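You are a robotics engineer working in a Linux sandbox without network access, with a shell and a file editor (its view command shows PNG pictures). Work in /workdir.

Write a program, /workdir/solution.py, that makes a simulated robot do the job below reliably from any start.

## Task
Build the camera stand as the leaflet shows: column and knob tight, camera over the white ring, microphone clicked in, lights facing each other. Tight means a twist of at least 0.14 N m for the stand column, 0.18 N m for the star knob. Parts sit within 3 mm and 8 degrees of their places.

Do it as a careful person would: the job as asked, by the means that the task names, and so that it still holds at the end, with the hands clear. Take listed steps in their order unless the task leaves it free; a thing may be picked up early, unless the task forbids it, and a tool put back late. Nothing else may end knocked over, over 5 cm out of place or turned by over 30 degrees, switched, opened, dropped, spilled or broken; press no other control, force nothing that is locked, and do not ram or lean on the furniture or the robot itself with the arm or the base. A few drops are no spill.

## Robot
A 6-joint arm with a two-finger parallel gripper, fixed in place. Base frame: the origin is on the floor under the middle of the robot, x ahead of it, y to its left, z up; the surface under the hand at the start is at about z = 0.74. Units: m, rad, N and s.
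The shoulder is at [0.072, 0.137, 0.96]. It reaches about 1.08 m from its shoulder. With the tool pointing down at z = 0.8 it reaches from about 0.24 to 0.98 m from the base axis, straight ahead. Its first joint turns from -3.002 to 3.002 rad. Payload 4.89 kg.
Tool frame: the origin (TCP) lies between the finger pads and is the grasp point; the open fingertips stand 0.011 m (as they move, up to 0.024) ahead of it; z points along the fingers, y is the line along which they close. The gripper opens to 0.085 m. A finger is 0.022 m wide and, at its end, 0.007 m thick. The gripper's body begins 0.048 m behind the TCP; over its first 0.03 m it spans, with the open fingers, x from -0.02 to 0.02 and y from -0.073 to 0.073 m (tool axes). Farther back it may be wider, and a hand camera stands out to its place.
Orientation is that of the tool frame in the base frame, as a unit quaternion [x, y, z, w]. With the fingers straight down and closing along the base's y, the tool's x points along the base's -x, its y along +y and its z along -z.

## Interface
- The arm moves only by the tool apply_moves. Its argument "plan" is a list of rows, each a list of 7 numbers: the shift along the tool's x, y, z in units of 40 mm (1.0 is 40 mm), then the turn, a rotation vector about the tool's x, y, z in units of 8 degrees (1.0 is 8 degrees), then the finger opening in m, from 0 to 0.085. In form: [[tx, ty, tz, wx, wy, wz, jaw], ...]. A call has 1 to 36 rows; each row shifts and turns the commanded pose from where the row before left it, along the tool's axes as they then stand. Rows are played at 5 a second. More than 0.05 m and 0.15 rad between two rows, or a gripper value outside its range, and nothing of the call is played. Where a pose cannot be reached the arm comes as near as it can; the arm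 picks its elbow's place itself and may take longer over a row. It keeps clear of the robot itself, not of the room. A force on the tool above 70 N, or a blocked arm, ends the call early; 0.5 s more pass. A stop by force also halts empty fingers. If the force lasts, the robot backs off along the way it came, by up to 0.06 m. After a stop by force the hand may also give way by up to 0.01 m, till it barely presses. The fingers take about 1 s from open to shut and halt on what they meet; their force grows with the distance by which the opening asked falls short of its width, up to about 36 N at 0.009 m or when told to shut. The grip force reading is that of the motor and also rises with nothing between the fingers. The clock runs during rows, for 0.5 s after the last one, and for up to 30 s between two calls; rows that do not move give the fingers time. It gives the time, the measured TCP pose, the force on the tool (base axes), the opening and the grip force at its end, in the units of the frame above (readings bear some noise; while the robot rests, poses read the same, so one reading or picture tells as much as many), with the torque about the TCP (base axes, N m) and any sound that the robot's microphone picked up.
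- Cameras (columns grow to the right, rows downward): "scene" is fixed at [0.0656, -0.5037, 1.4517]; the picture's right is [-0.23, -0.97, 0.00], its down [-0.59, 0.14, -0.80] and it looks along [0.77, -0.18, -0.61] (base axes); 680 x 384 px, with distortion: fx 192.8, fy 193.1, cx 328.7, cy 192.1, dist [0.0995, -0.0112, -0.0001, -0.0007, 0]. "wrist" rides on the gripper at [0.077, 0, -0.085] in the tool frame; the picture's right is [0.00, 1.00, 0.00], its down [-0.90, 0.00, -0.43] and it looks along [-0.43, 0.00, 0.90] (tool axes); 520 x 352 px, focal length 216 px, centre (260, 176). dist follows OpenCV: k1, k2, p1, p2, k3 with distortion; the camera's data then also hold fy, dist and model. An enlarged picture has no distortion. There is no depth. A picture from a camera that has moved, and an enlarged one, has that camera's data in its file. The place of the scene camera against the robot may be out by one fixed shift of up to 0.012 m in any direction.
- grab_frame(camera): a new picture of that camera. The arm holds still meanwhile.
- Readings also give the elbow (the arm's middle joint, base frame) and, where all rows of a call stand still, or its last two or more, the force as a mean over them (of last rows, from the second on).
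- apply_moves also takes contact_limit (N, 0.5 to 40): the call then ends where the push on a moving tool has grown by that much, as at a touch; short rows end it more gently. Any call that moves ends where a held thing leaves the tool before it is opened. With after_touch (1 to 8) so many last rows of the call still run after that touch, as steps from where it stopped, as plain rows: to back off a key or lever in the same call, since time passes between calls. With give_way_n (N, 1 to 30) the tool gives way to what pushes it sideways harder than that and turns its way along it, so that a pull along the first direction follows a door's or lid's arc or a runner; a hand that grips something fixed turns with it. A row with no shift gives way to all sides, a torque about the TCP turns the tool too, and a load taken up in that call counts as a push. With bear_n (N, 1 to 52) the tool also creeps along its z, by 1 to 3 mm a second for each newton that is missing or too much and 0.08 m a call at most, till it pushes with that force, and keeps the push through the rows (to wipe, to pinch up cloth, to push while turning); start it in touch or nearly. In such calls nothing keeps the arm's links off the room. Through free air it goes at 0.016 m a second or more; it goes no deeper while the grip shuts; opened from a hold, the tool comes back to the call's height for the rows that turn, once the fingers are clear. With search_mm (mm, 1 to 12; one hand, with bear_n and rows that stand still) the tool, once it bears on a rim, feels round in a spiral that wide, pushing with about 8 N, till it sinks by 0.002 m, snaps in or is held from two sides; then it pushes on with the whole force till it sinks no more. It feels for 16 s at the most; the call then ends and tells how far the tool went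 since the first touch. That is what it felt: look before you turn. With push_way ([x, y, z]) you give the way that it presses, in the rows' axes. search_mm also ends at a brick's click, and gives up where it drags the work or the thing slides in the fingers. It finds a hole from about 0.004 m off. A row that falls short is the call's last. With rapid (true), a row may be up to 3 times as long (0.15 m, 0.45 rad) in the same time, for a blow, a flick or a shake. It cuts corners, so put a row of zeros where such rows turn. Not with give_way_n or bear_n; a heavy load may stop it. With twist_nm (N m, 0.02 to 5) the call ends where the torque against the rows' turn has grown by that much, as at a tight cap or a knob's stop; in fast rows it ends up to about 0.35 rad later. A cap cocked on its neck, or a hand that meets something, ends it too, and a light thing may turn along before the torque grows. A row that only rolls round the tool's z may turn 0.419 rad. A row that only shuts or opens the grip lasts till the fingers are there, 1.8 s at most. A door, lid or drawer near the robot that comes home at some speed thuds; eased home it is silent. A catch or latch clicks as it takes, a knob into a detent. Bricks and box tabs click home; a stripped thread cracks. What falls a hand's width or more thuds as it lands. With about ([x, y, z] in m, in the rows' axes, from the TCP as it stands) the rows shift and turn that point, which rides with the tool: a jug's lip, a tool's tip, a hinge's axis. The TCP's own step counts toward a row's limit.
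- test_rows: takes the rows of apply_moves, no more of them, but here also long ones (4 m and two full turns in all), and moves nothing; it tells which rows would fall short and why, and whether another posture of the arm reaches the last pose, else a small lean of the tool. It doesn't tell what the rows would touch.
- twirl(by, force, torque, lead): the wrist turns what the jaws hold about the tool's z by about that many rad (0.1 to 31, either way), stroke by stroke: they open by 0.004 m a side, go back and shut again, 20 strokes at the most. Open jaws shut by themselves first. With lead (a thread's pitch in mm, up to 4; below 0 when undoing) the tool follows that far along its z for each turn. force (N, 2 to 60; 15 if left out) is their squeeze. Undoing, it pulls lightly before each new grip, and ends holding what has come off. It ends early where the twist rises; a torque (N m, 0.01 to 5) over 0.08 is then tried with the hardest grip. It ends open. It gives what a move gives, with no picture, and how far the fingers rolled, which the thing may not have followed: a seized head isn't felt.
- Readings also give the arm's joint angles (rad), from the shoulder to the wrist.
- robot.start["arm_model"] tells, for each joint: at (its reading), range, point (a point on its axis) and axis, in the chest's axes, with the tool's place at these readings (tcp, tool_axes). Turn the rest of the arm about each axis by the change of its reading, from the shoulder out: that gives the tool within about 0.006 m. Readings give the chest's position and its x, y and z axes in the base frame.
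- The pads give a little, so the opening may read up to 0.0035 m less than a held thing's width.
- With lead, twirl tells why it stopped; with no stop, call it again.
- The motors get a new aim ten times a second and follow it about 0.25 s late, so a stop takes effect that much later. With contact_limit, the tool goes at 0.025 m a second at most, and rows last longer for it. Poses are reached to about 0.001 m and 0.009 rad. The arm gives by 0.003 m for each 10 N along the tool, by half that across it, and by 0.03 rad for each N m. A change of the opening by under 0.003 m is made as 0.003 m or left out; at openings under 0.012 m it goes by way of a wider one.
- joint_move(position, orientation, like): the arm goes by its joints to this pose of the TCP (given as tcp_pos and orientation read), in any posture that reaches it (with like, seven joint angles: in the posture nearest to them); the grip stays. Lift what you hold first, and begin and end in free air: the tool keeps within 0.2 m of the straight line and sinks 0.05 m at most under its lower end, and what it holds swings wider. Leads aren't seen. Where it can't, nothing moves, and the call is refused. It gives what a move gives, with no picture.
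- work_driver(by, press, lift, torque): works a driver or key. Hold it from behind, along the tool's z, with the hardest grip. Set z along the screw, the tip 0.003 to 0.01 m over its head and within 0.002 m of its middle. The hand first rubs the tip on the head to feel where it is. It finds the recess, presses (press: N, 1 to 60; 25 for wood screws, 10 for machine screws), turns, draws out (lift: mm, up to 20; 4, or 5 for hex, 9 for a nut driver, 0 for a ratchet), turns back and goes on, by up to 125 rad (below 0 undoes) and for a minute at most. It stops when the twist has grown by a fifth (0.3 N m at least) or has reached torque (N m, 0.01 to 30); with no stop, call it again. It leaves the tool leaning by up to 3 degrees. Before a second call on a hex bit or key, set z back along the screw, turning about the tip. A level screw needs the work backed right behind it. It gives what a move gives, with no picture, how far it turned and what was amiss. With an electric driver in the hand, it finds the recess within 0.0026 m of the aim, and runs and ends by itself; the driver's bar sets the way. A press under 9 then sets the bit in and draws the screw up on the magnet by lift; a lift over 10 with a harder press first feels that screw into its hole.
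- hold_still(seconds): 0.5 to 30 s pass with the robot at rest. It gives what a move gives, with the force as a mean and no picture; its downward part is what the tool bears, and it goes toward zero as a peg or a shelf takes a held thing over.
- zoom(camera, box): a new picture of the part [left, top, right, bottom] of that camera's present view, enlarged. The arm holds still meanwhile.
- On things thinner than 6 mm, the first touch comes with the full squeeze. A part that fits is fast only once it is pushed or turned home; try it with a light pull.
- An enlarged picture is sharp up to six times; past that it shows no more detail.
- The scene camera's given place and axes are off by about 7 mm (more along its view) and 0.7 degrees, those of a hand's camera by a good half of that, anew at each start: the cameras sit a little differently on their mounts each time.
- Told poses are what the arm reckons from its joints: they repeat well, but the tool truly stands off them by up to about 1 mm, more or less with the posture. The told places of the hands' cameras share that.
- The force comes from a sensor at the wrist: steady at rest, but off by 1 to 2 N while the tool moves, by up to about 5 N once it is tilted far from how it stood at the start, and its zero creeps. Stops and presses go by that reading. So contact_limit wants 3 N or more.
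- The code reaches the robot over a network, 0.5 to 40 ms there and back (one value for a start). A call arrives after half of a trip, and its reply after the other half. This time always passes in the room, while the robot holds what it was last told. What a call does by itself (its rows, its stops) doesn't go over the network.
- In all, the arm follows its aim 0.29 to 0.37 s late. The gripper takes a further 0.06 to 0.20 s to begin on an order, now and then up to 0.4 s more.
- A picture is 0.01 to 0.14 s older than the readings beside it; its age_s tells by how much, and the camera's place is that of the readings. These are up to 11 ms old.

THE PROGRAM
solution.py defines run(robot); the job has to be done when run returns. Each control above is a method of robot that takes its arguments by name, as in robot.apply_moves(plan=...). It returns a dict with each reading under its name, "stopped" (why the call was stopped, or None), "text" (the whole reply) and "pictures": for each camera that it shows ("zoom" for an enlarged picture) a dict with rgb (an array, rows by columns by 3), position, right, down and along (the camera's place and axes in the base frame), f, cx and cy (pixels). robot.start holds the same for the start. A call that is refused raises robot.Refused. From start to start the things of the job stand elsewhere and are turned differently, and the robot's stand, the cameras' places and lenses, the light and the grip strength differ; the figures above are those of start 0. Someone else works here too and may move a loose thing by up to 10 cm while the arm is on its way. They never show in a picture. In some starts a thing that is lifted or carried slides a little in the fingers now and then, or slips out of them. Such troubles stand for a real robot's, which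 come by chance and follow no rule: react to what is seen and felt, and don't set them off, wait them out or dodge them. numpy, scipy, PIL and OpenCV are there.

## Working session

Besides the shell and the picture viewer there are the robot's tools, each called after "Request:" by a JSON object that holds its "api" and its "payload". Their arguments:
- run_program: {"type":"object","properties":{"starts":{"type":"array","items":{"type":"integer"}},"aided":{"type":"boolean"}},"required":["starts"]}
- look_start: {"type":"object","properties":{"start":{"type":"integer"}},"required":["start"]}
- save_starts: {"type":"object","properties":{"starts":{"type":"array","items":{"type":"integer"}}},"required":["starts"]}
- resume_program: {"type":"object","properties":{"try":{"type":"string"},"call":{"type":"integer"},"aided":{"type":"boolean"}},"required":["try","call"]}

Start 0 reads:
time_s: 0.0
tcp_pos: [0.6042, 0.0881, 1.09]
orientation: [0.0, 1.0, 0.0, 0.001]
force: [0.0, 0.0, 0.0]
moment: [0.0, 0.0, 0.0]
grip_width: 0.0852
finger_force: 0.1
joint angles: [-0.086, 0.108, 0.0, 1.592, 1.702, 1.571, -0.084]
elbow: [0.1059, 0.0029, 1.383]
chest position: [-0.0001, 0.0, 0.9599]
chest axes: [[1.0, -0.0004, 0.0], [0.0004, 1.0, 0.0], [0.0, 0.0, 1.0]]
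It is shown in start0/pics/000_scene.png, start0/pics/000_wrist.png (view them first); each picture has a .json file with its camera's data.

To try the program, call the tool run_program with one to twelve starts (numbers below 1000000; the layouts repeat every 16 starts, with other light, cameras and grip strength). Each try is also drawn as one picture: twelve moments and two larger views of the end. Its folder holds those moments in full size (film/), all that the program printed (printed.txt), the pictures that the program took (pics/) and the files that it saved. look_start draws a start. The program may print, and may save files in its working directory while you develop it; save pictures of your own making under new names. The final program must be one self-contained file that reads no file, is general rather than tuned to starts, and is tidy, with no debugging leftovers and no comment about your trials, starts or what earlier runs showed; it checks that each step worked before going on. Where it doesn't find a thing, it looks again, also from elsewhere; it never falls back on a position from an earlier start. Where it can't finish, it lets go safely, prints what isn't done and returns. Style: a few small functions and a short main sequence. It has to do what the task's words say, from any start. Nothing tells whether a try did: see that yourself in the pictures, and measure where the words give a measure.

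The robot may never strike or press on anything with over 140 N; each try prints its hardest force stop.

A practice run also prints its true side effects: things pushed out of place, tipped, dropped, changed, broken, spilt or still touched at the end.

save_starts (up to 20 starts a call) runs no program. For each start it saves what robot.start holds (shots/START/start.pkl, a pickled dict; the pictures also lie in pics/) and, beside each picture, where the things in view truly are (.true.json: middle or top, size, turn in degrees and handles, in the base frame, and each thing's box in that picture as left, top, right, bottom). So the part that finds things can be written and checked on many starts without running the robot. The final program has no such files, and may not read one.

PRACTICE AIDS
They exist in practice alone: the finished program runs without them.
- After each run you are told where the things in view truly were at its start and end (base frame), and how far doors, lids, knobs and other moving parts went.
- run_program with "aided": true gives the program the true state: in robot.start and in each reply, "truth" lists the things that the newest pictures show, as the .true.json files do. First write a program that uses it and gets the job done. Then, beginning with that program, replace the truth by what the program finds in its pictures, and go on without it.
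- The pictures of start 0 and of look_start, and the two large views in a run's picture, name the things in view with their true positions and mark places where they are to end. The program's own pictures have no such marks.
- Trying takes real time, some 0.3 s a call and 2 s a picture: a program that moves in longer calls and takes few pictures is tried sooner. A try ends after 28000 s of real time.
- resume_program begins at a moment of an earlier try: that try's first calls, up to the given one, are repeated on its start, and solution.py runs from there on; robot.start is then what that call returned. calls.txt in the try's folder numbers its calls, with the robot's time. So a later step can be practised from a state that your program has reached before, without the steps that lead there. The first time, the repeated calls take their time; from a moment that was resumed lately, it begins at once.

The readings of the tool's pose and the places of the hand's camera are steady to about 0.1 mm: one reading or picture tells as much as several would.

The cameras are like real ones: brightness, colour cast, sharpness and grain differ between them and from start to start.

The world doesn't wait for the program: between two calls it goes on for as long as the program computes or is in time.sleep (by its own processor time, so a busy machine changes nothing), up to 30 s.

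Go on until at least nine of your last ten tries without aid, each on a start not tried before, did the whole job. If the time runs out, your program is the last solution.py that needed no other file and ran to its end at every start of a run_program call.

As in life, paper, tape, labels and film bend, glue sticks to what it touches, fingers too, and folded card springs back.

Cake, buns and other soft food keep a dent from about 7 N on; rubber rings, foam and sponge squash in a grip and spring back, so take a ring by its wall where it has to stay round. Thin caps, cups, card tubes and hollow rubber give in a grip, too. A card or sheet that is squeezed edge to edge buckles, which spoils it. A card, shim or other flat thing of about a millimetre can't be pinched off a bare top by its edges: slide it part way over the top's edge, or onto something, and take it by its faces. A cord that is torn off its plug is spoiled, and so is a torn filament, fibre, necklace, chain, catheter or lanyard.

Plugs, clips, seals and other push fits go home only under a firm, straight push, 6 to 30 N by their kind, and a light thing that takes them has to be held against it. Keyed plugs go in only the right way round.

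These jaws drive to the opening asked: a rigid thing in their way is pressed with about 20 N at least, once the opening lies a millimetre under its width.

```bash
cd /workdir; ls -laR . | head -50; cat start0/pics/*.json; nproc; free -g; python3 -c "import cv2, scipy, numpy; print(cv2.__version__, scipy.__version__, numpy.__version__)"
```

```text
.:
total 16
drwxr-xr-x  4 agent agent 4096 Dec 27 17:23 .
drwxr-xr-x 22 root  root  4096 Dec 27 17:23 ..
drwxr-xr-x  2 agent agent 4096 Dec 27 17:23 pics
drwxr-xr-x  3 agent agent 4096 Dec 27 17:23 start0

./pics:
total 8
drwxr-xr-x 2 agent agent 4096 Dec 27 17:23 .
drwxr-xr-x 4 agent agent 4096 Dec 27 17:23 ..

./start0:
total 12
drwxr-xr-x 3 agent agent 4096 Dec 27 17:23 .
drwxr-xr-x 4 agent agent 4096 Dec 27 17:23 ..
drwxr-xr-x 2 agent agent 4096 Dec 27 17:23 pics

./start0/pics:
total 612
drwxr-xr-x 2 agent agent   4096 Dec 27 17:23 .
drwxr-xr-x 3 agent agent   4096 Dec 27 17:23 ..
-rw-r--r-- 1 agent agent    279 Jan  1  1970 000_scene.json
-rw-r--r-- 1 agent agent 349962 Jan  1  1970 000_scene.png
-rw-r--r-- 1 agent agent    191 Jan  1  1970 000_wrist.json
-rw-r--r-- 1 agent agent 255972 Jan  1  1970 000_wrist.png
{"position": [0.0656, -0.5037, 1.4517], "right": [-0.2287, -0.9735, 0.0], "down": [-0.5904, 0.1387, -0.7951], "along": [0.774, -0.1818, -0.6065], "f": 192.8, "cx": 328.7, "cy": 192.1, "fy": 193.1, "dist": [0.0995, -0.0112, -0.0001, -0.0007, 0], "model": "radial", "age_s": 0.099}{"position": [0.5274, 0.0875, 1.1742], "right": [0.0002, 1.0, -0.0005], "down": [0.902, 0.0, 0.4316], "along": [0.4316, -0.0006, -0.902], "f": 216.3, "cx": 260.0, "cy": 176.0, "age_s": 0.052}2
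               total        used        free      shared  buff/cache   available
Mem:               3           0           3           0           0           3
Swap:              0           0           0
4.12.0 1.16.1 2.3.5
```

View /workdir/start0/pics/000_scene.png

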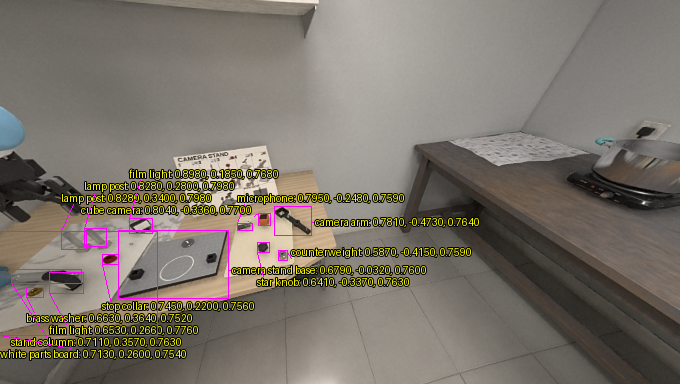

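View /workdir/start0/pics/000_wrist.png

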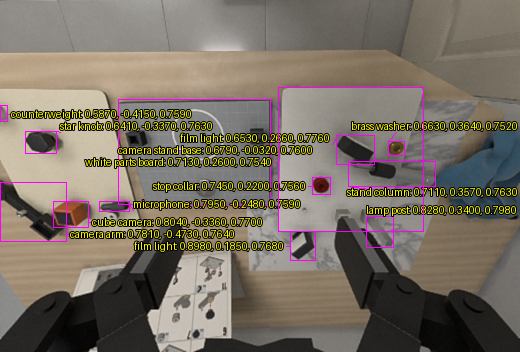

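Request:
{"api": "save_starts", "payload": {"starts": [0,1,2,3,4,5,6,7,8,9,10,11,12,13,14,15]}}

```text
shots/0: start.pkl, pics/000_scene.true.json, pics/000_wrist.true.json
shots/1: start.pkl, pics/000_scene.true.json, pics/000_wrist.true.json
shots/2: start.pkl, pics/000_scene.true.json, pics/000_wrist.true.json
shots/3: start.pkl, pics/000_scene.true.json, pics/000_wrist.true.json
shots/4: start.pkl, pics/000_scene.true.json, pics/000_wrist.true.json
shots/5: start.pkl, pics/000_scene.true.json, pics/000_wrist.true.json
shots/6: start.pkl, pics/000_scene.true.json, pics/000_wrist.true.json
shots/7: start.pkl, pics/000_scene.true.json, pics/000_wrist.true.json
shots/8: start.pkl, pics/000_scene.true.json, pics/000_wrist.true.json
shots/9: start.pkl, pics/000_scene.true.json, pics/000_wrist.true.json
shots/10: start.pkl, pics/000_scene.true.json, pics/000_wrist.true.json
shots/11: start.pkl, pics/000_scene.true.json, pics/000_wrist.true.json
shots/12: start.pkl, pics/000_scene.true.json, pics/000_wrist.true.json
shots/13: start.pkl, pics/000_scene.true.json, pics/000_wrist.true.json
shots/14: start.pkl, pics/000_scene.true.json, pics/000_wrist.true.json
shots/15: start.pkl, pics/000_scene.true.json, pics/000_wrist.true.json
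```

Request:
{"api": "look_start", "payload": {"start": 1}}

```text
time_s: 0.0
tcp_pos: [0.3997, -0.278, 1.0791]
orientation: [0.0, 1.0, 0.0, 0.0]
force: [0.0, 0.0, 0.0]
moment: [0.0, 0.0, 0.0]
grip_width: 0.0853
finger_force: 0.1
joint angles: [-0.997, -0.164, 0.0, 1.883, 1.719, 1.571, -0.997]
elbow: [0.028, 0.0621, 1.379]
chest position: [-0.0001, 0.0, 0.9598]
chest axes: [[1.0, 0.0, 0.0], [0.0, 1.0, 0.0], [0.0, 0.0, 1.0]]
pictures: runs/002_start1/pics/000_scene.png, runs/002_start1/pics/000_wrist.png
```

```bash
cd /workdir; cat shots/0/pics/000_wrist.true.json; echo; cat shots/0/pics/000_scene.true.json; echo; python3 -c "
import pickle
d=pickle.load(open('shots/0/start.pkl','rb'))
for k,v in d.items():
    if k=='pictures':
        for c,p in v.items(): print(c,{a:(b if a!='rgb' else b.shape) for a,b in p.items()})
    else: print(k,repr(v))
"
```

```text
{"time_s": 0.0, "things": [{"name": "camera stand base", "centre": [0.679, -0.032, 0.76], "size": [0.28, 0.22, 0.041], "yaw": -89.0, "tilt": 0, "foot_top_z": [0.74, 0.781], "box": [118, 99, 270, 204]}, {"name": "stop collar", "centre": [0.745, 0.22, 0.756], "size": [0.034, 0.034, 0.016], "yaw": -70.0, "tilt": 0, "foot_top_z": [0.748, 0.764], "box": [312, 177, 330, 194]}, {"name": "camera arm", "centre": [0.781, -0.473, 0.764], "size": [0.052, 0.227, 0.034], "yaw": 127.0, "tilt": 5, "foot_top_z": [0.739, 0.789], "box": [0, 182, 66, 241]}, {"name": "brass washer", "centre": [0.663, 0.364, 0.752], "size": [0.028, 0.028, 0.009], "yaw": 53.0, "tilt": 0, "foot_top_z": [0.748, 0.757], "box": [388, 141, 404, 155]}, {"name": "counterweight", "centre": [0.587, -0.415, 0.759], "size": [0.034, 0.034, 0.022], "yaw": 12.0, "tilt": 0, "foot_top_z": [0.748, 0.77], "box": [0, 105, 7, 121]}, {"name": "cube camera", "centre": [0.804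, -0.336, 0.77], "size": [0.042, 0.042, 0.044], "yaw": -7.0, "tilt": 0, "foot_top_z": [0.748, 0.792], "box": [53, 201, 88, 227]}, {"name": "lamp post", "centre": [0.828, 0.34, 0.798], "size": [0.014, 0.014, 0.1], "yaw": -90.0, "tilt": 0, "foot_top_z": [0.748, 0.848], "box": [366, 216, 393, 247]}, {"name": "film light", "centre": [0.653, 0.266, 0.776], "size": [0.054, 0.028, 0.056], "yaw": -117.0, "tilt": 0, "foot_top_z": [0.748, 0.804], "box": [336, 135, 374, 164]}, {"name": "lamp post", "centre": [0.828, 0.28, 0.798], "size": [0.014, 0.014, 0.1], "yaw": -90.0, "tilt": 0, "foot_top_z": [0.748, 0.848]}, {"name": "film light", "centre": [0.898, 0.185, 0.768], "size": [0.054, 0.028, 0.056], "yaw": -42.0, "tilt": 0, "foot_top_z": [0.74, 0.796], "box": [290, 231, 315, 260]}, {"name": "stand column", "centre": [0.711, 0.357, 0.763], "size": [0.03, 0.03, 0.185], "yaw": -1.0, "tilt": 88, "foot_top_z": [0.743, 0.783], "box": [348, 161, 435, 186]}, {"name": "star knob", "centre": [0.641, -0.337, 0.763], "size": [0.042, 0.042, 0.03], "yaw": -18.0, "tilt": 0, "foot_top_z": [0.748, 0.778], "box": [25, 131, 56, 153]}, {"name": "microphone", "centre": [0.795, -0.248, 0.759], "size": [0.022, 0.022, 0.064], "yaw": 95.0, "tilt": 91, "foot_top_z": [0.748, 0.77], "box": [99, 201, 129, 211]}, {"name": "white parts board", "centre": [0.713, 0.26, 0.754], "size": [0.26, 0.33, 0.028], "yaw": -90.0, "tilt": 0, "foot_top_z": [0.74, 0.768], "box": [278, 87, 423, 231]}]}
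{"time_s": 0.0, "things": [{"name": "camera stand base", "centre": [0.679, -0.032, 0.76], "size": [0.28, 0.22, 0.041], "yaw": -89.0, "tilt": 0, "foot_top_z": [0.74, 0.781], "box": [118, 230, 228, 298]}, {"name": "stop collar", "centre": [0.745, 0.22, 0.756], "size": [0.034, 0.034, 0.016], "yaw": -70.0, "tilt": 0, "foot_top_z": [0.748, 0.764], "box": [102, 254, 118, 264]}, {"name": "camera arm", "centre": [0.781, -0.473, 0.764], "size": [0.052, 0.227, 0.034], "yaw": 127.0, "tilt": 5, "foot_top_z": [0.739, 0.789], "box": [274, 206, 311, 235]}, {"name": "brass washer", "centre": [0.663, 0.364, 0.752], "size": [0.028, 0.028, 0.009], "yaw": 53.0, "tilt": 0, "foot_top_z": [0.748, 0.757], "box": [26, 287, 43, 297]}, {"name": "counterweight", "centre": [0.587, -0.415, 0.759], "size": [0.034, 0.034, 0.022], "yaw": 12.0, "tilt": 0, "foot_top_z": [0.748, 0.77], "box": [278, 250, 287, 260]}, {"name": "cube camera", "centre": [0.804, -0.336, 0.77], "size": [0.042, 0.042, 0.044], "yaw": -7.0, "tilt": 0, "foot_top_z": [0.748, 0.792], "box": [258, 213, 270, 225]}, {"name": "lamp post", "centre": [0.828, 0.34, 0.798], "size": [0.014, 0.014, 0.1], "yaw": -90.0, "tilt": 0, "foot_top_z": [0.748, 0.848], "box": [61, 231, 86, 249]}, {"name": "film light", "centre": [0.653, 0.266, 0.776], "size": [0.054, 0.028, 0.056], "yaw": -117.0, "tilt": 0, "foot_top_z": [0.748, 0.804], "box": [49, 272, 83, 293]}, {"name": "lamp post", "centre": [0.828, 0.28, 0.798], "size": [0.014, 0.014, 0.1], "yaw": -90.0, "tilt": 0, "foot_top_z": [0.748, 0.848], "box": [84, 228, 106, 246]}, {"name": "film light", "centre": [0.898, 0.185, 0.768], "size": [0.054, 0.028, 0.056], "yaw": -42.0, "tilt": 0, "foot_top_z": [0.74, 0.796], "box": [129, 218, 152, 233]}, {"name": "stand column", "centre": [0.711, 0.357, 0.763], "size":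 [0.03, 0.03, 0.185], "yaw": -1.0, "tilt": 88, "foot_top_z": [0.743, 0.783], "box": [11, 269, 81, 283]}, {"name": "star knob", "centre": [0.641, -0.337, 0.763], "size": [0.042, 0.042, 0.03], "yaw": -18.0, "tilt": 0, "foot_top_z": [0.748, 0.778], "box": [257, 242, 269, 252]}, {"name": "microphone", "centre": [0.795, -0.248, 0.759], "size": [0.022, 0.022, 0.064], "yaw": 95.0, "tilt": 91, "foot_top_z": [0.748, 0.77], "box": [237, 223, 252, 230]}, {"name": "white parts board", "centre": [0.713, 0.26, 0.754], "size": [0.26, 0.33, 0.028], "yaw": -90.0, "tilt": 0, "foot_top_z": [0.74, 0.768], "box": [-14, 231, 157, 335]}]}
stopped None
text 'time_s: 0.0\ntcp_pos: [0.6042, 0.0881, 1.09]\norientation: [0.0, 1.0, 0.0, 0.001]\nforce: [0.0, 0.0, 0.0]\nmoment: [0.0, 0.0, 0.0]\ngrip_width: 0.0852\nfinger_force: 0.1\njoint angles: [-0.086, 0.108, 0.0, 1.592, 1.702, 1.571, -0.084]\nelbow: [0.1059, 0.0029, 1.383]\nchest position: [-0.0001, 0.0, 0.9599]\nchest axes: [[1.0, -0.0004, 0.0], [0.0004, 1.0, 0.0], [0.0, 0.0, 1.0]]'
time_s 0.0
tcp_pos [0.6042, 0.0881, 1.09]
orientation [0.0, 1.0, 0.0, 0.001]
force [0.0, 0.0, 0.0]
moment [0.0, 0.0, 0.0]
grip_width 0.0852
finger_force 0.1
joint angles [-0.086, 0.108, 0.0, 1.592, 1.702, 1.571, -0.084]
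elbow [0.1059, 0.0029, 1.383]
chest position [-0.0001, 0.0, 0.9599]
chest axes [[1.0, -0.0004, 0.0], [0.0004, 1.0, 0.0], [0.0, 0.0, 1.0]]
scene {'position': array([ 0.0656, -0.5037,  1.4517]), 'right': array([-0.2287, -0.9735,  0.    ]), 'down': array([-0.5904,  0.1387, -0.7951]), 'along': array([ 0.774 , -0.1818, -0.6065]), 'f': 192.8, 'cx': 328.7, 'cy': 192.1, 'fy': 193.1, 'dist': array([ 0.0995, -0.0112, -0.0001, -0.0007,  0.    ]), 'model': 'radial', 'age_s': 0.099, 'rgb': (384, 680, 3)}
wrist {'position': array([0.5274, 0.0875, 1.1742]), 'right': array([ 2.e-04,  1.e+00, -5.e-04]), 'down': array([0.902 , 0.    , 0.4316]), 'along': array([ 4.316e-01, -6.000e-04, -9.020e-01]), 'f': 216.3, 'cx': 260.0, 'cy': 176.0, 'age_s': 0.052, 'rgb': (352, 520, 3)}
arm_model {'at': [-0.08482, 0.10804, 0.0, 1.59226, 1.70152, 1.57045, -0.08447], 'range': [[-2.96706, 2.96706], [-1.65806, 1.95477], [0.0, 0.0], [0.03491, 2.86234], [-1.15192, 4.76475], [-2.96706, 2.96706], [-3.05433, 3.05433]], 'point': [[0.06, 0.0, 0.0], [0.0717, 0.1375, 0.0], [0.0717, 0.1375, 0.0], [0.1062, 0.0031, 0.4225], [0.4936, -0.0298, 0.3719], [0.5043, 0.0967, 0.3719], [0.6041, 0.0883, 0.272]], 'axis': [[0.0, 0.0, 1.0], [0.0847, 0.9964, 0.0], [0.0, 0.0, 0.0], [0.0847, 0.9964, 0.0], [-0.0847, -0.9964, 0.0], [-0.9964, 0.0847, -0.0013], [0.0013, 0.0003, -1.0]], 'slides': [False, False, False, False, False, False, False], 'tcp': [0.6043, 0.0883, 0.13], 'tool_axes': [[-1.0, 0.0004, -0.0013], [0.0004, 1.0, 0.0003], [0.0013, 0.0003, -1.0]]}
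```

View /workdir/runs/002_start1/pics/000_scene.png

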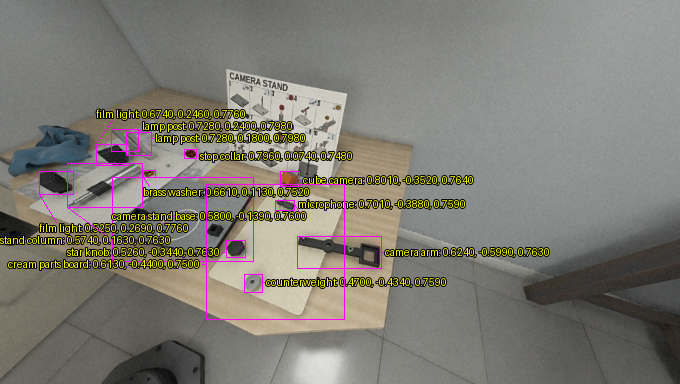

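View /workdir/runs/002_start1/pics/000_wrist.png

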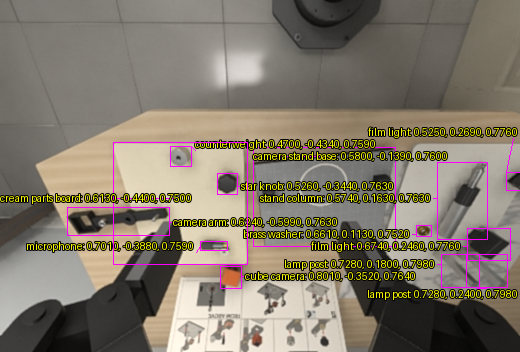

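```bash
cd /workdir; mkdir -p dev; cat > dev/mont.py <<'E'
import pickle, numpy as np, cv2, json
for cam in ['scene','wrist']:
    for half in range(2):
        ims=[]
        for s in range(half*8,half*8+8):
            d=pickle.load(open(f'shots/{s}/start.pkl','rb'))
            im=d['pictures'][cam]['rgb'].copy()
            cv2.putText(im,str(s),(5,25),0,0.9,(255,0,0),2)
            ims.append(im)
        if cam=='scene':
            m=np.vstack([np.hstack(ims[i:i+2]) for i in range(0,8,2)])
        else:
            ims.append(ims[0]*0)
            m=np.vstack([np.hstack(ims[i:i+3]) for i in range(0,9,3)])
        cv2.imwrite(f'dev/m_{cam}{half}.png',m[...,::-1])
for s in range(16):
    d=pickle.load(open(f'shots/{s}/start.pkl','rb'))
    print('start',s,d['tcp_pos'],d['orientation'],d['chest position'],d['pictures']['scene']['position'],d['pictures']['scene']['f'],d['pictures']['wrist']['f'], d['pictures']['wrist']['rgb'].shape, d['arm_model']['point'][1])
    seen=[]
    for cam in ['scene','wrist']:
        for t in json.load(open(f'shots/{s}/pics/000_{cam}.true.json'))['things']:
            k=(t['name'],tuple(t['centre']))
            if k in seen: continue
            seen.append(k)
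            print('   ',t['name'],t['centre'],t['yaw'],t['tilt'],t['foot_top_z'], t['size'] if s==1 else '')
E
python3 dev/mont.py
```

```text
start 0 [0.6042, 0.0881, 1.09] [0.0, 1.0, 0.0, 0.001] [-0.0001, 0.0, 0.9599] [ 0.0656 -0.5037  1.4517] 192.8 216.3 (352, 520, 3) [0.0717, 0.1375, 0.0]
    camera stand base [0.679, -0.032, 0.76] -89.0 0 [0.74, 0.781] 
    stop collar [0.745, 0.22, 0.756] -70.0 0 [0.748, 0.764] 
    camera arm [0.781, -0.473, 0.764] 127.0 5 [0.739, 0.789] 
    brass washer [0.663, 0.364, 0.752] 53.0 0 [0.748, 0.757] 
    counterweight [0.587, -0.415, 0.759] 12.0 0 [0.748, 0.77] 
    cube camera [0.804, -0.336, 0.77] -7.0 0 [0.748, 0.792] 
    lamp post [0.828, 0.34, 0.798] -90.0 0 [0.748, 0.848] 
    film light [0.653, 0.266, 0.776] -117.0 0 [0.748, 0.804] 
    lamp post [0.828, 0.28, 0.798] -90.0 0 [0.748, 0.848] 
    film light [0.898, 0.185, 0.768] -42.0 0 [0.74, 0.796] 
    stand column [0.711, 0.357, 0.763] -1.0 88 [0.743, 0.783] 
    star knob [0.641, -0.337, 0.763] -18.0 0 [0.748, 0.778] 
    microphone [0.795, -0.248, 0.759] 95.0 91 [0.748, 0.77] 
    white parts board [0.713, 0.26, 0.754] -90.0 0 [0.74, 0.768] 
start 1 [0.3997, -0.278, 1.0791] [0.0, 1.0, 0.0, 0.0] [-0.0001, 0.0, 0.9598] [ 0.4118 -0.6456  1.2882] 192.8 216.3 (352, 520, 3) [0.1758, 0.075, 0.0]
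    camera stand base [0.58, -0.139, 0.76] -83.0 0 [0.74, 0.781] [0.28, 0.22, 0.041]
    stop collar [0.796, 0.074, 0.748] 54.0 0 [0.74, 0.756] [0.034, 0.034, 0.016]
    camera arm [0.624, -0.599, 0.763] 10.0 3 [0.74, 0.787] [0.052, 0.227, 0.034]
    brass washer [0.661, 0.113, 0.752] -32.0 0 [0.748, 0.757] [0.028, 0.028, 0.009]
    counterweight [0.47, -0.434, 0.759] 113.0 0 [0.748, 0.77] [0.034, 0.034, 0.022]
    cube camera [0.801, -0.352, 0.764] 69.0 40 [0.734, 0.795] [0.042, 0.042, 0.044]
    lamp post [0.728, 0.24, 0.798] -90.0 0 [0.748, 0.848] [0.014, 0.014, 0.1]
    film light [0.674, 0.246, 0.776] 159.0 0 [0.748, 0.804] [0.054, 0.028, 0.056]
    lamp post [0.728, 0.18, 0.798] -90.0 0 [0.748, 0.848] [0.014, 0.014, 0.1]
    film light [0.525, 0.269, 0.776] -121.0 0 [0.748, 0.804] [0.054, 0.028, 0.056]
    stand column [0.574, 0.163, 0.763] -3.0 89 [0.747, 0.779] [0.03, 0.03, 0.185]
    star knob [0.526, -0.344, 0.763] -154.0 0 [0.748, 0.778] [0.042, 0.042, 0.03]
    microphone [0.701, -0.388, 0.759] -177.0 91 [0.746, 0.772] [0.022, 0.022, 0.064]
    cream parts board [0.613, -0.44, 0.75] -90.0 0 [0.74, 0.76] [0.26, 0.33, 0.02]
start 2 [0.4303, -0.1596, 1.0341] [0.0, 1.0, 0.0, 0.0] [0.0, -0.0, 0.96] [ 0.0675 -0.4948  1.2953] 232.1 216.3 (352, 520, 3) [0.1536, 0.1014, 0.0]
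    camera stand base [0.622, -0.193, 0.76] -87.0 0 [0.74, 0.781] 
    stop collar [0.589, 0.04, 0.756] 8.0 0 [0.748, 0.764] 
    camera arm [0.665, -0.56, 0.765] -90.0 0 [0.748, 0.782] 
    brass washer [0.688, 0.245, 0.751] 91.0 28 [0.74, 0.761] 
    counterweight [0.632, -0.631, 0.756] 94.0 18 [0.74, 0.772] 
    cube camera [0.703, -0.474, 0.77] 120.0 0 [0.748, 0.792] 
    lamp post [0.778, 0.19, 0.798] -90.0 0 [0.748, 0.848] 
    film light [0.676, 0.126, 0.776] 58.0 0 [0.748, 0.804] 
    lamp post [0.778, 0.13, 0.798] -90.0 0 [0.748, 0.848] 
    film light [0.71, 0.042, 0.776] 82.0 0 [0.748, 0.804] 
    stand column [0.61, 0.098, 0.763] 117.0 89 [0.747, 0.779] 
    star knob [0.563, -0.442, 0.763] 61.0 0 [0.748, 0.778] 
    microphone [0.798, -0.506, 0.759] 33.0 91 [0.748, 0.77] 
start 3 [0.5591, -0.1599, 1.0891] [0.0, 1.0, 0.0, 0.0] [0.0002, 0.0001, 0.9599] [0.4007 0.4866 1.449 ] 224.1 216.3 (352, 520, 3) [0.1343, 0.1163, 0.0]
    camera stand base [0.576, -0.135, 0.76] -89.0 0 [0.74, 0.781] 
    stop collar [0.67, 0.133, 0.756] 38.0 0 [0.748, 0.764] 
    camera arm [0.616, -0.585, 0.762] 101.0 10 [0.737, 0.788] 
    brass washer [0.788, 0.241, 0.749] -119.0 21 [0.738, 0.76] 
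    counterweight [0.553, -0.445, 0.759] -23.0 0 [0.748, 0.77] 
    cube camera [0.726, -0.405, 0.77] 0.0 0 [0.748, 0.792] 
    lamp post [0.728, 0.24, 0.798] -90.0 0 [0.748, 0.848] 
    film light [0.674, 0.282, 0.776] -62.0 0 [0.748, 0.804] 
    lamp post [0.728, 0.18, 0.798] -90.0 0 [0.748, 0.848] 
    film light [0.523, 0.286, 0.776] 161.0 0 [0.748, 0.804] 
    stand column [0.625, 0.214, 0.763] -28.0 89 [0.747, 0.779] 
    star knob [0.537, -0.352, 0.763] -175.0 0 [0.748, 0.778] 
    microphone [0.889, -0.358, 0.751] 178.0 90 [0.736, 0.766] 
    cream parts board [0.613, -0.44, 0.75] -90.0 0 [0.74, 0.76] 
start 4 [0.5006, -0.3965, 1.079] [0.0, 1.0, 0.0, 0.0] [0.0001, -0.0, 0.96] [ 0.0557 -0.6407  1.4471] 288.9 216.3 (352, 520, 3) [0.1731, 0.0791, 0.0]
    camera stand base [0.658, -0.238, 0.76] 93.0 0 [0.74, 0.781] 
    stop collar [0.763, 0.048, 0.756] 101.0 0 [0.748, 0.764] 
    camera arm [0.78, -0.63, 0.765] 148.0 0 [0.748, 0.782] 
    brass washer [0.631, 0.181, 0.752] 165.0 0 [0.748, 0.757] 
    counterweight [0.621, -0.633, 0.759] 47.0 0 [0.748, 0.77] 
    cube camera [0.748, -0.48, 0.77] -90.0 0 [0.748, 0.792] 
    lamp post [0.828, 0.14, 0.798] -90.0 0 [0.748, 0.848] 
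    film light [0.846, 0.022, 0.776] -180.0 0 [0.748, 0.804] 
    lamp post [0.828, 0.08, 0.798] -90.0 0 [0.748, 0.848] 
    film light [0.92, 0.221, 0.754] 120.0 90 [0.74, 0.767] 
    stand column [0.748, 0.186, 0.763] 11.0 84 [0.733, 0.793] 
    star knob [0.603, -0.443, 0.763] -23.0 0 [0.748, 0.778] 
    microphone [0.866, -0.477, 0.759] -90.0 91 [0.748, 0.77] 
    cream parts board [0.713, -0.54, 0.75] -90.0 0 [0.74, 0.76] 
start 5 [0.4122, 0.2094, 1.0131] [0.001, 1.0, 0.0, 0.0] [0.0001, -0.0, 0.9601] [ 0.4065 -0.4875  1.2895] 282.9 216.3 (352, 520, 3) [0.0321, 0.1351, 0.0]
    camera stand base [0.655, -0.043, 0.76] -87.0 0 [0.74, 0.781] 
    stop collar [0.719, 0.235, 0.756] -123.0 0 [0.748, 0.764] 
    camera arm [0.665, -0.41, 0.765] -90.0 0 [0.748, 0.782] 
    brass washer [0.664, 0.249, 0.752] -30.0 0 [0.748, 0.757] 
    counterweight [0.623, -0.3, 0.759] 95.0 0 [0.748, 0.77] 
    cube camera [0.7, -0.315, 0.77] -78.0 0 [0.748, 0.792] 
    lamp post [0.792, 0.359, 0.798] -97.0 0 [0.748, 0.848] 
    film light [0.818, 0.205, 0.776] -65.0 0 [0.748, 0.804] 
    lamp post [0.785, 0.299, 0.798] -97.0 0 [0.748, 0.848] 
    film light [0.721, 0.38, 0.776] 30.0 0 [0.748, 0.804] 
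    stand column [0.613, 0.274, 0.763] 133.0 89 [0.747, 0.779] 
    star knob [0.554, -0.261, 0.763] 26.0 0 [0.748, 0.778] 
    microphone [0.897, -0.205, 0.751] 35.0 91 [0.737, 0.765] 
    white parts board [0.669, 0.293, 0.754] -97.0 0 [0.74, 0.768] 
start 6 [0.4893, -0.0559, 1.0039] [0.0, 1.0, 0.0, 0.0] [-0.0001, 0.0001, 0.96] [0.0583 0.4872 1.2909] 270.3 216.3 (352, 520, 3) [0.1193, 0.1246, 0.0]
    camera stand base [0.638, -0.145, 0.76] 168.0 0 [0.74, 0.781] 
    stop collar [0.756, 0.138, 0.756] -91.0 0 [0.748, 0.764] 
    camera arm [0.675, -0.576, 0.765] 85.0 0 [0.748, 0.782] 
    brass washer [0.728, 0.296, 0.75] 52.0 25 [0.738, 0.762] 
    counterweight [0.54, -0.388, 0.759] 110.0 0 [0.748, 0.77] 
    cube camera [0.717, -0.443, 0.77] 19.0 0 [0.748, 0.792] 
    lamp post [0.778, 0.24, 0.798] -90.0 0 [0.748, 0.848] 
    film light [0.81, 0.308, 0.768] -89.0 0 [0.74, 0.796] 
    lamp post [0.778, 0.18, 0.798] -90.0 0 [0.748, 0.848] 
    film light [0.585, 0.097, 0.776] -60.0 0 [0.748, 0.804] 
    stand column [0.64, 0.284, 0.763] -128.0 89 [0.747, 0.779] 
    star knob [0.513, -0.492, 0.763] -173.0 0 [0.748, 0.778] 
    microphone [0.774, -0.468, 0.759] -104.0 91 [0.746, 0.772] 
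    white parts board [0.663, 0.16, 0.754] -90.0 0 [0.74, 0.768] 
start 7 [0.6086, -0.1437, 1.0602] [0.0, 1.0, 0.002, -0.001] [0.0, 0.0, 0.9601] [ 0.4054 -0.4938  1.2856] 192.8 216.3 (352, 520, 3) [0.1257, 0.1214, 0.0]
    camera stand base [0.538, -0.186, 0.76] 95.0 0 [0.74, 0.781] 
    stop collar [0.66, 0.04, 0.756] 136.0 0 [0.748, 0.764] 
    camera arm [0.609, -0.594, 0.765] -156.0 0 [0.748, 0.782] 
    brass washer [0.792, 0.151, 0.748] 48.0 17 [0.738, 0.759] 
    counterweight [0.441, -0.463, 0.751] 167.0 0 [0.74, 0.762] 
    cube camera [0.756, -0.456, 0.77] -27.0 0 [0.748, 0.792] 
    lamp post [0.728, 0.19, 0.798] -90.0 0 [0.748, 0.848] 
    film light [0.669, 0.166, 0.776] -141.0 0 [0.748, 0.804] 
    lamp post [0.728, 0.13, 0.798] -90.0 0 [0.748, 0.848] 
    film light [0.553, 0.2, 0.776] 171.0 0 [0.748, 0.804] 
    stand column [0.768, 0.044, 0.763] 26.0 84 [0.739, 0.787] 
    star knob [0.501, -0.398, 0.763] -55.0 0 [0.748, 0.778] 
    microphone [0.781, -0.399, 0.759] -11.0 91 [0.746, 0.772] 
    white parts board [0.613, 0.11, 0.754] -90.0 0 [0.74, 0.768] 
start 8 [0.4644, -0.1637, 1.0759] [0.0, 1.0, -0.001, 0.0] [0.0, -0.0, 0.96] [ 0.4091 -0.6407  1.4486] 250.5 216.3 (352, 520, 3) [0.1485, 0.1059, 0.0]
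    camera stand base [0.674, -0.253, 0.76] 12.0 0 [0.74, 0.781] 
    stop collar [0.652, -0.017, 0.756] 88.0 0 [0.748, 0.764] 
    camera arm [0.709, -0.688, 0.764] 55.0 4 [0.74, 0.787] 
    brass washer [0.883, -0.019, 0.75] 137.0 27 [0.737, 0.763] 
    counterweight [0.638, -0.441, 0.759] -95.0 0 [0.748, 0.77] 
    cube camera [0.79, -0.492, 0.77] 166.0 0 [0.748, 0.792] 
    lamp post [0.828, 0.14, 0.798] -90.0 0 [0.748, 0.848] 
    film light [0.857, 0.206, 0.768] -170.0 0 [0.74, 0.796] 
    lamp post [0.828, 0.08, 0.798] -90.0 0 [0.748, 0.848] 
    film light [0.75, 0.174, 0.776] 48.0 0 [0.748, 0.804] 
    stand column [0.679, 0.139, 0.763] 82.0 89 [0.746, 0.78] 
    star knob [0.707, -0.537, 0.763] 174.0 0 [0.748, 0.778] 
    microphone [0.842, -0.542, 0.759] -23.0 91 [0.748, 0.77] 
start 9 [0.5201, 0.2759, 1.0288] [0.0, 1.0, 0.0, 0.0] [0.0001, -0.0003, 0.9601] [ 0.2255 -0.4913  1.4467] 212.2 216.3 (352, 520, 3) [0.0209, 0.1323, 0.0]
    camera stand base [0.559, -0.197, 0.76] -173.0 0 [0.74, 0.781] 
    stop collar [0.475, 0.218, 0.756] -10.0 0 [0.748, 0.764] 
    camera arm [0.581, -0.631, 0.764] 174.0 4 [0.74, 0.789] 
    brass washer [0.722, 0.204, 0.752] -1.0 0 [0.748, 0.757] 
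    counterweight [0.481, -0.585, 0.759] 139.0 0 [0.748, 0.77] 
    cube camera [0.741, -0.445, 0.762] -134.0 0 [0.74, 0.784] 
    lamp post [0.681, 0.193, 0.798] -92.0 0 [0.748, 0.848] 
    film light [0.614, 0.137, 0.776] -6.0 0 [0.748, 0.804] 
    lamp post [0.679, 0.133, 0.798] -92.0 0 [0.748, 0.848] 
    film light [0.528, 0.32, 0.754] 172.0 90 [0.74, 0.767] 
    stand column [0.704, 0.094, 0.763] 100.0 89 [0.745, 0.781] 
    star knob [0.561, -0.407, 0.763] 21.0 0 [0.748, 0.778] 
    microphone [0.69, -0.505, 0.759] 17.0 91 [0.748, 0.77] Traceback (most recent call last):
  File "/workdir/dev/mont.py", line 25, in <module>
    print('   ',t['name'],t['centre'],t['yaw'],t['tilt'],t['foot_top_z'], t['size'] if s==1 else '')
                                      ~^^^^^^^
KeyError: 'yaw'
```

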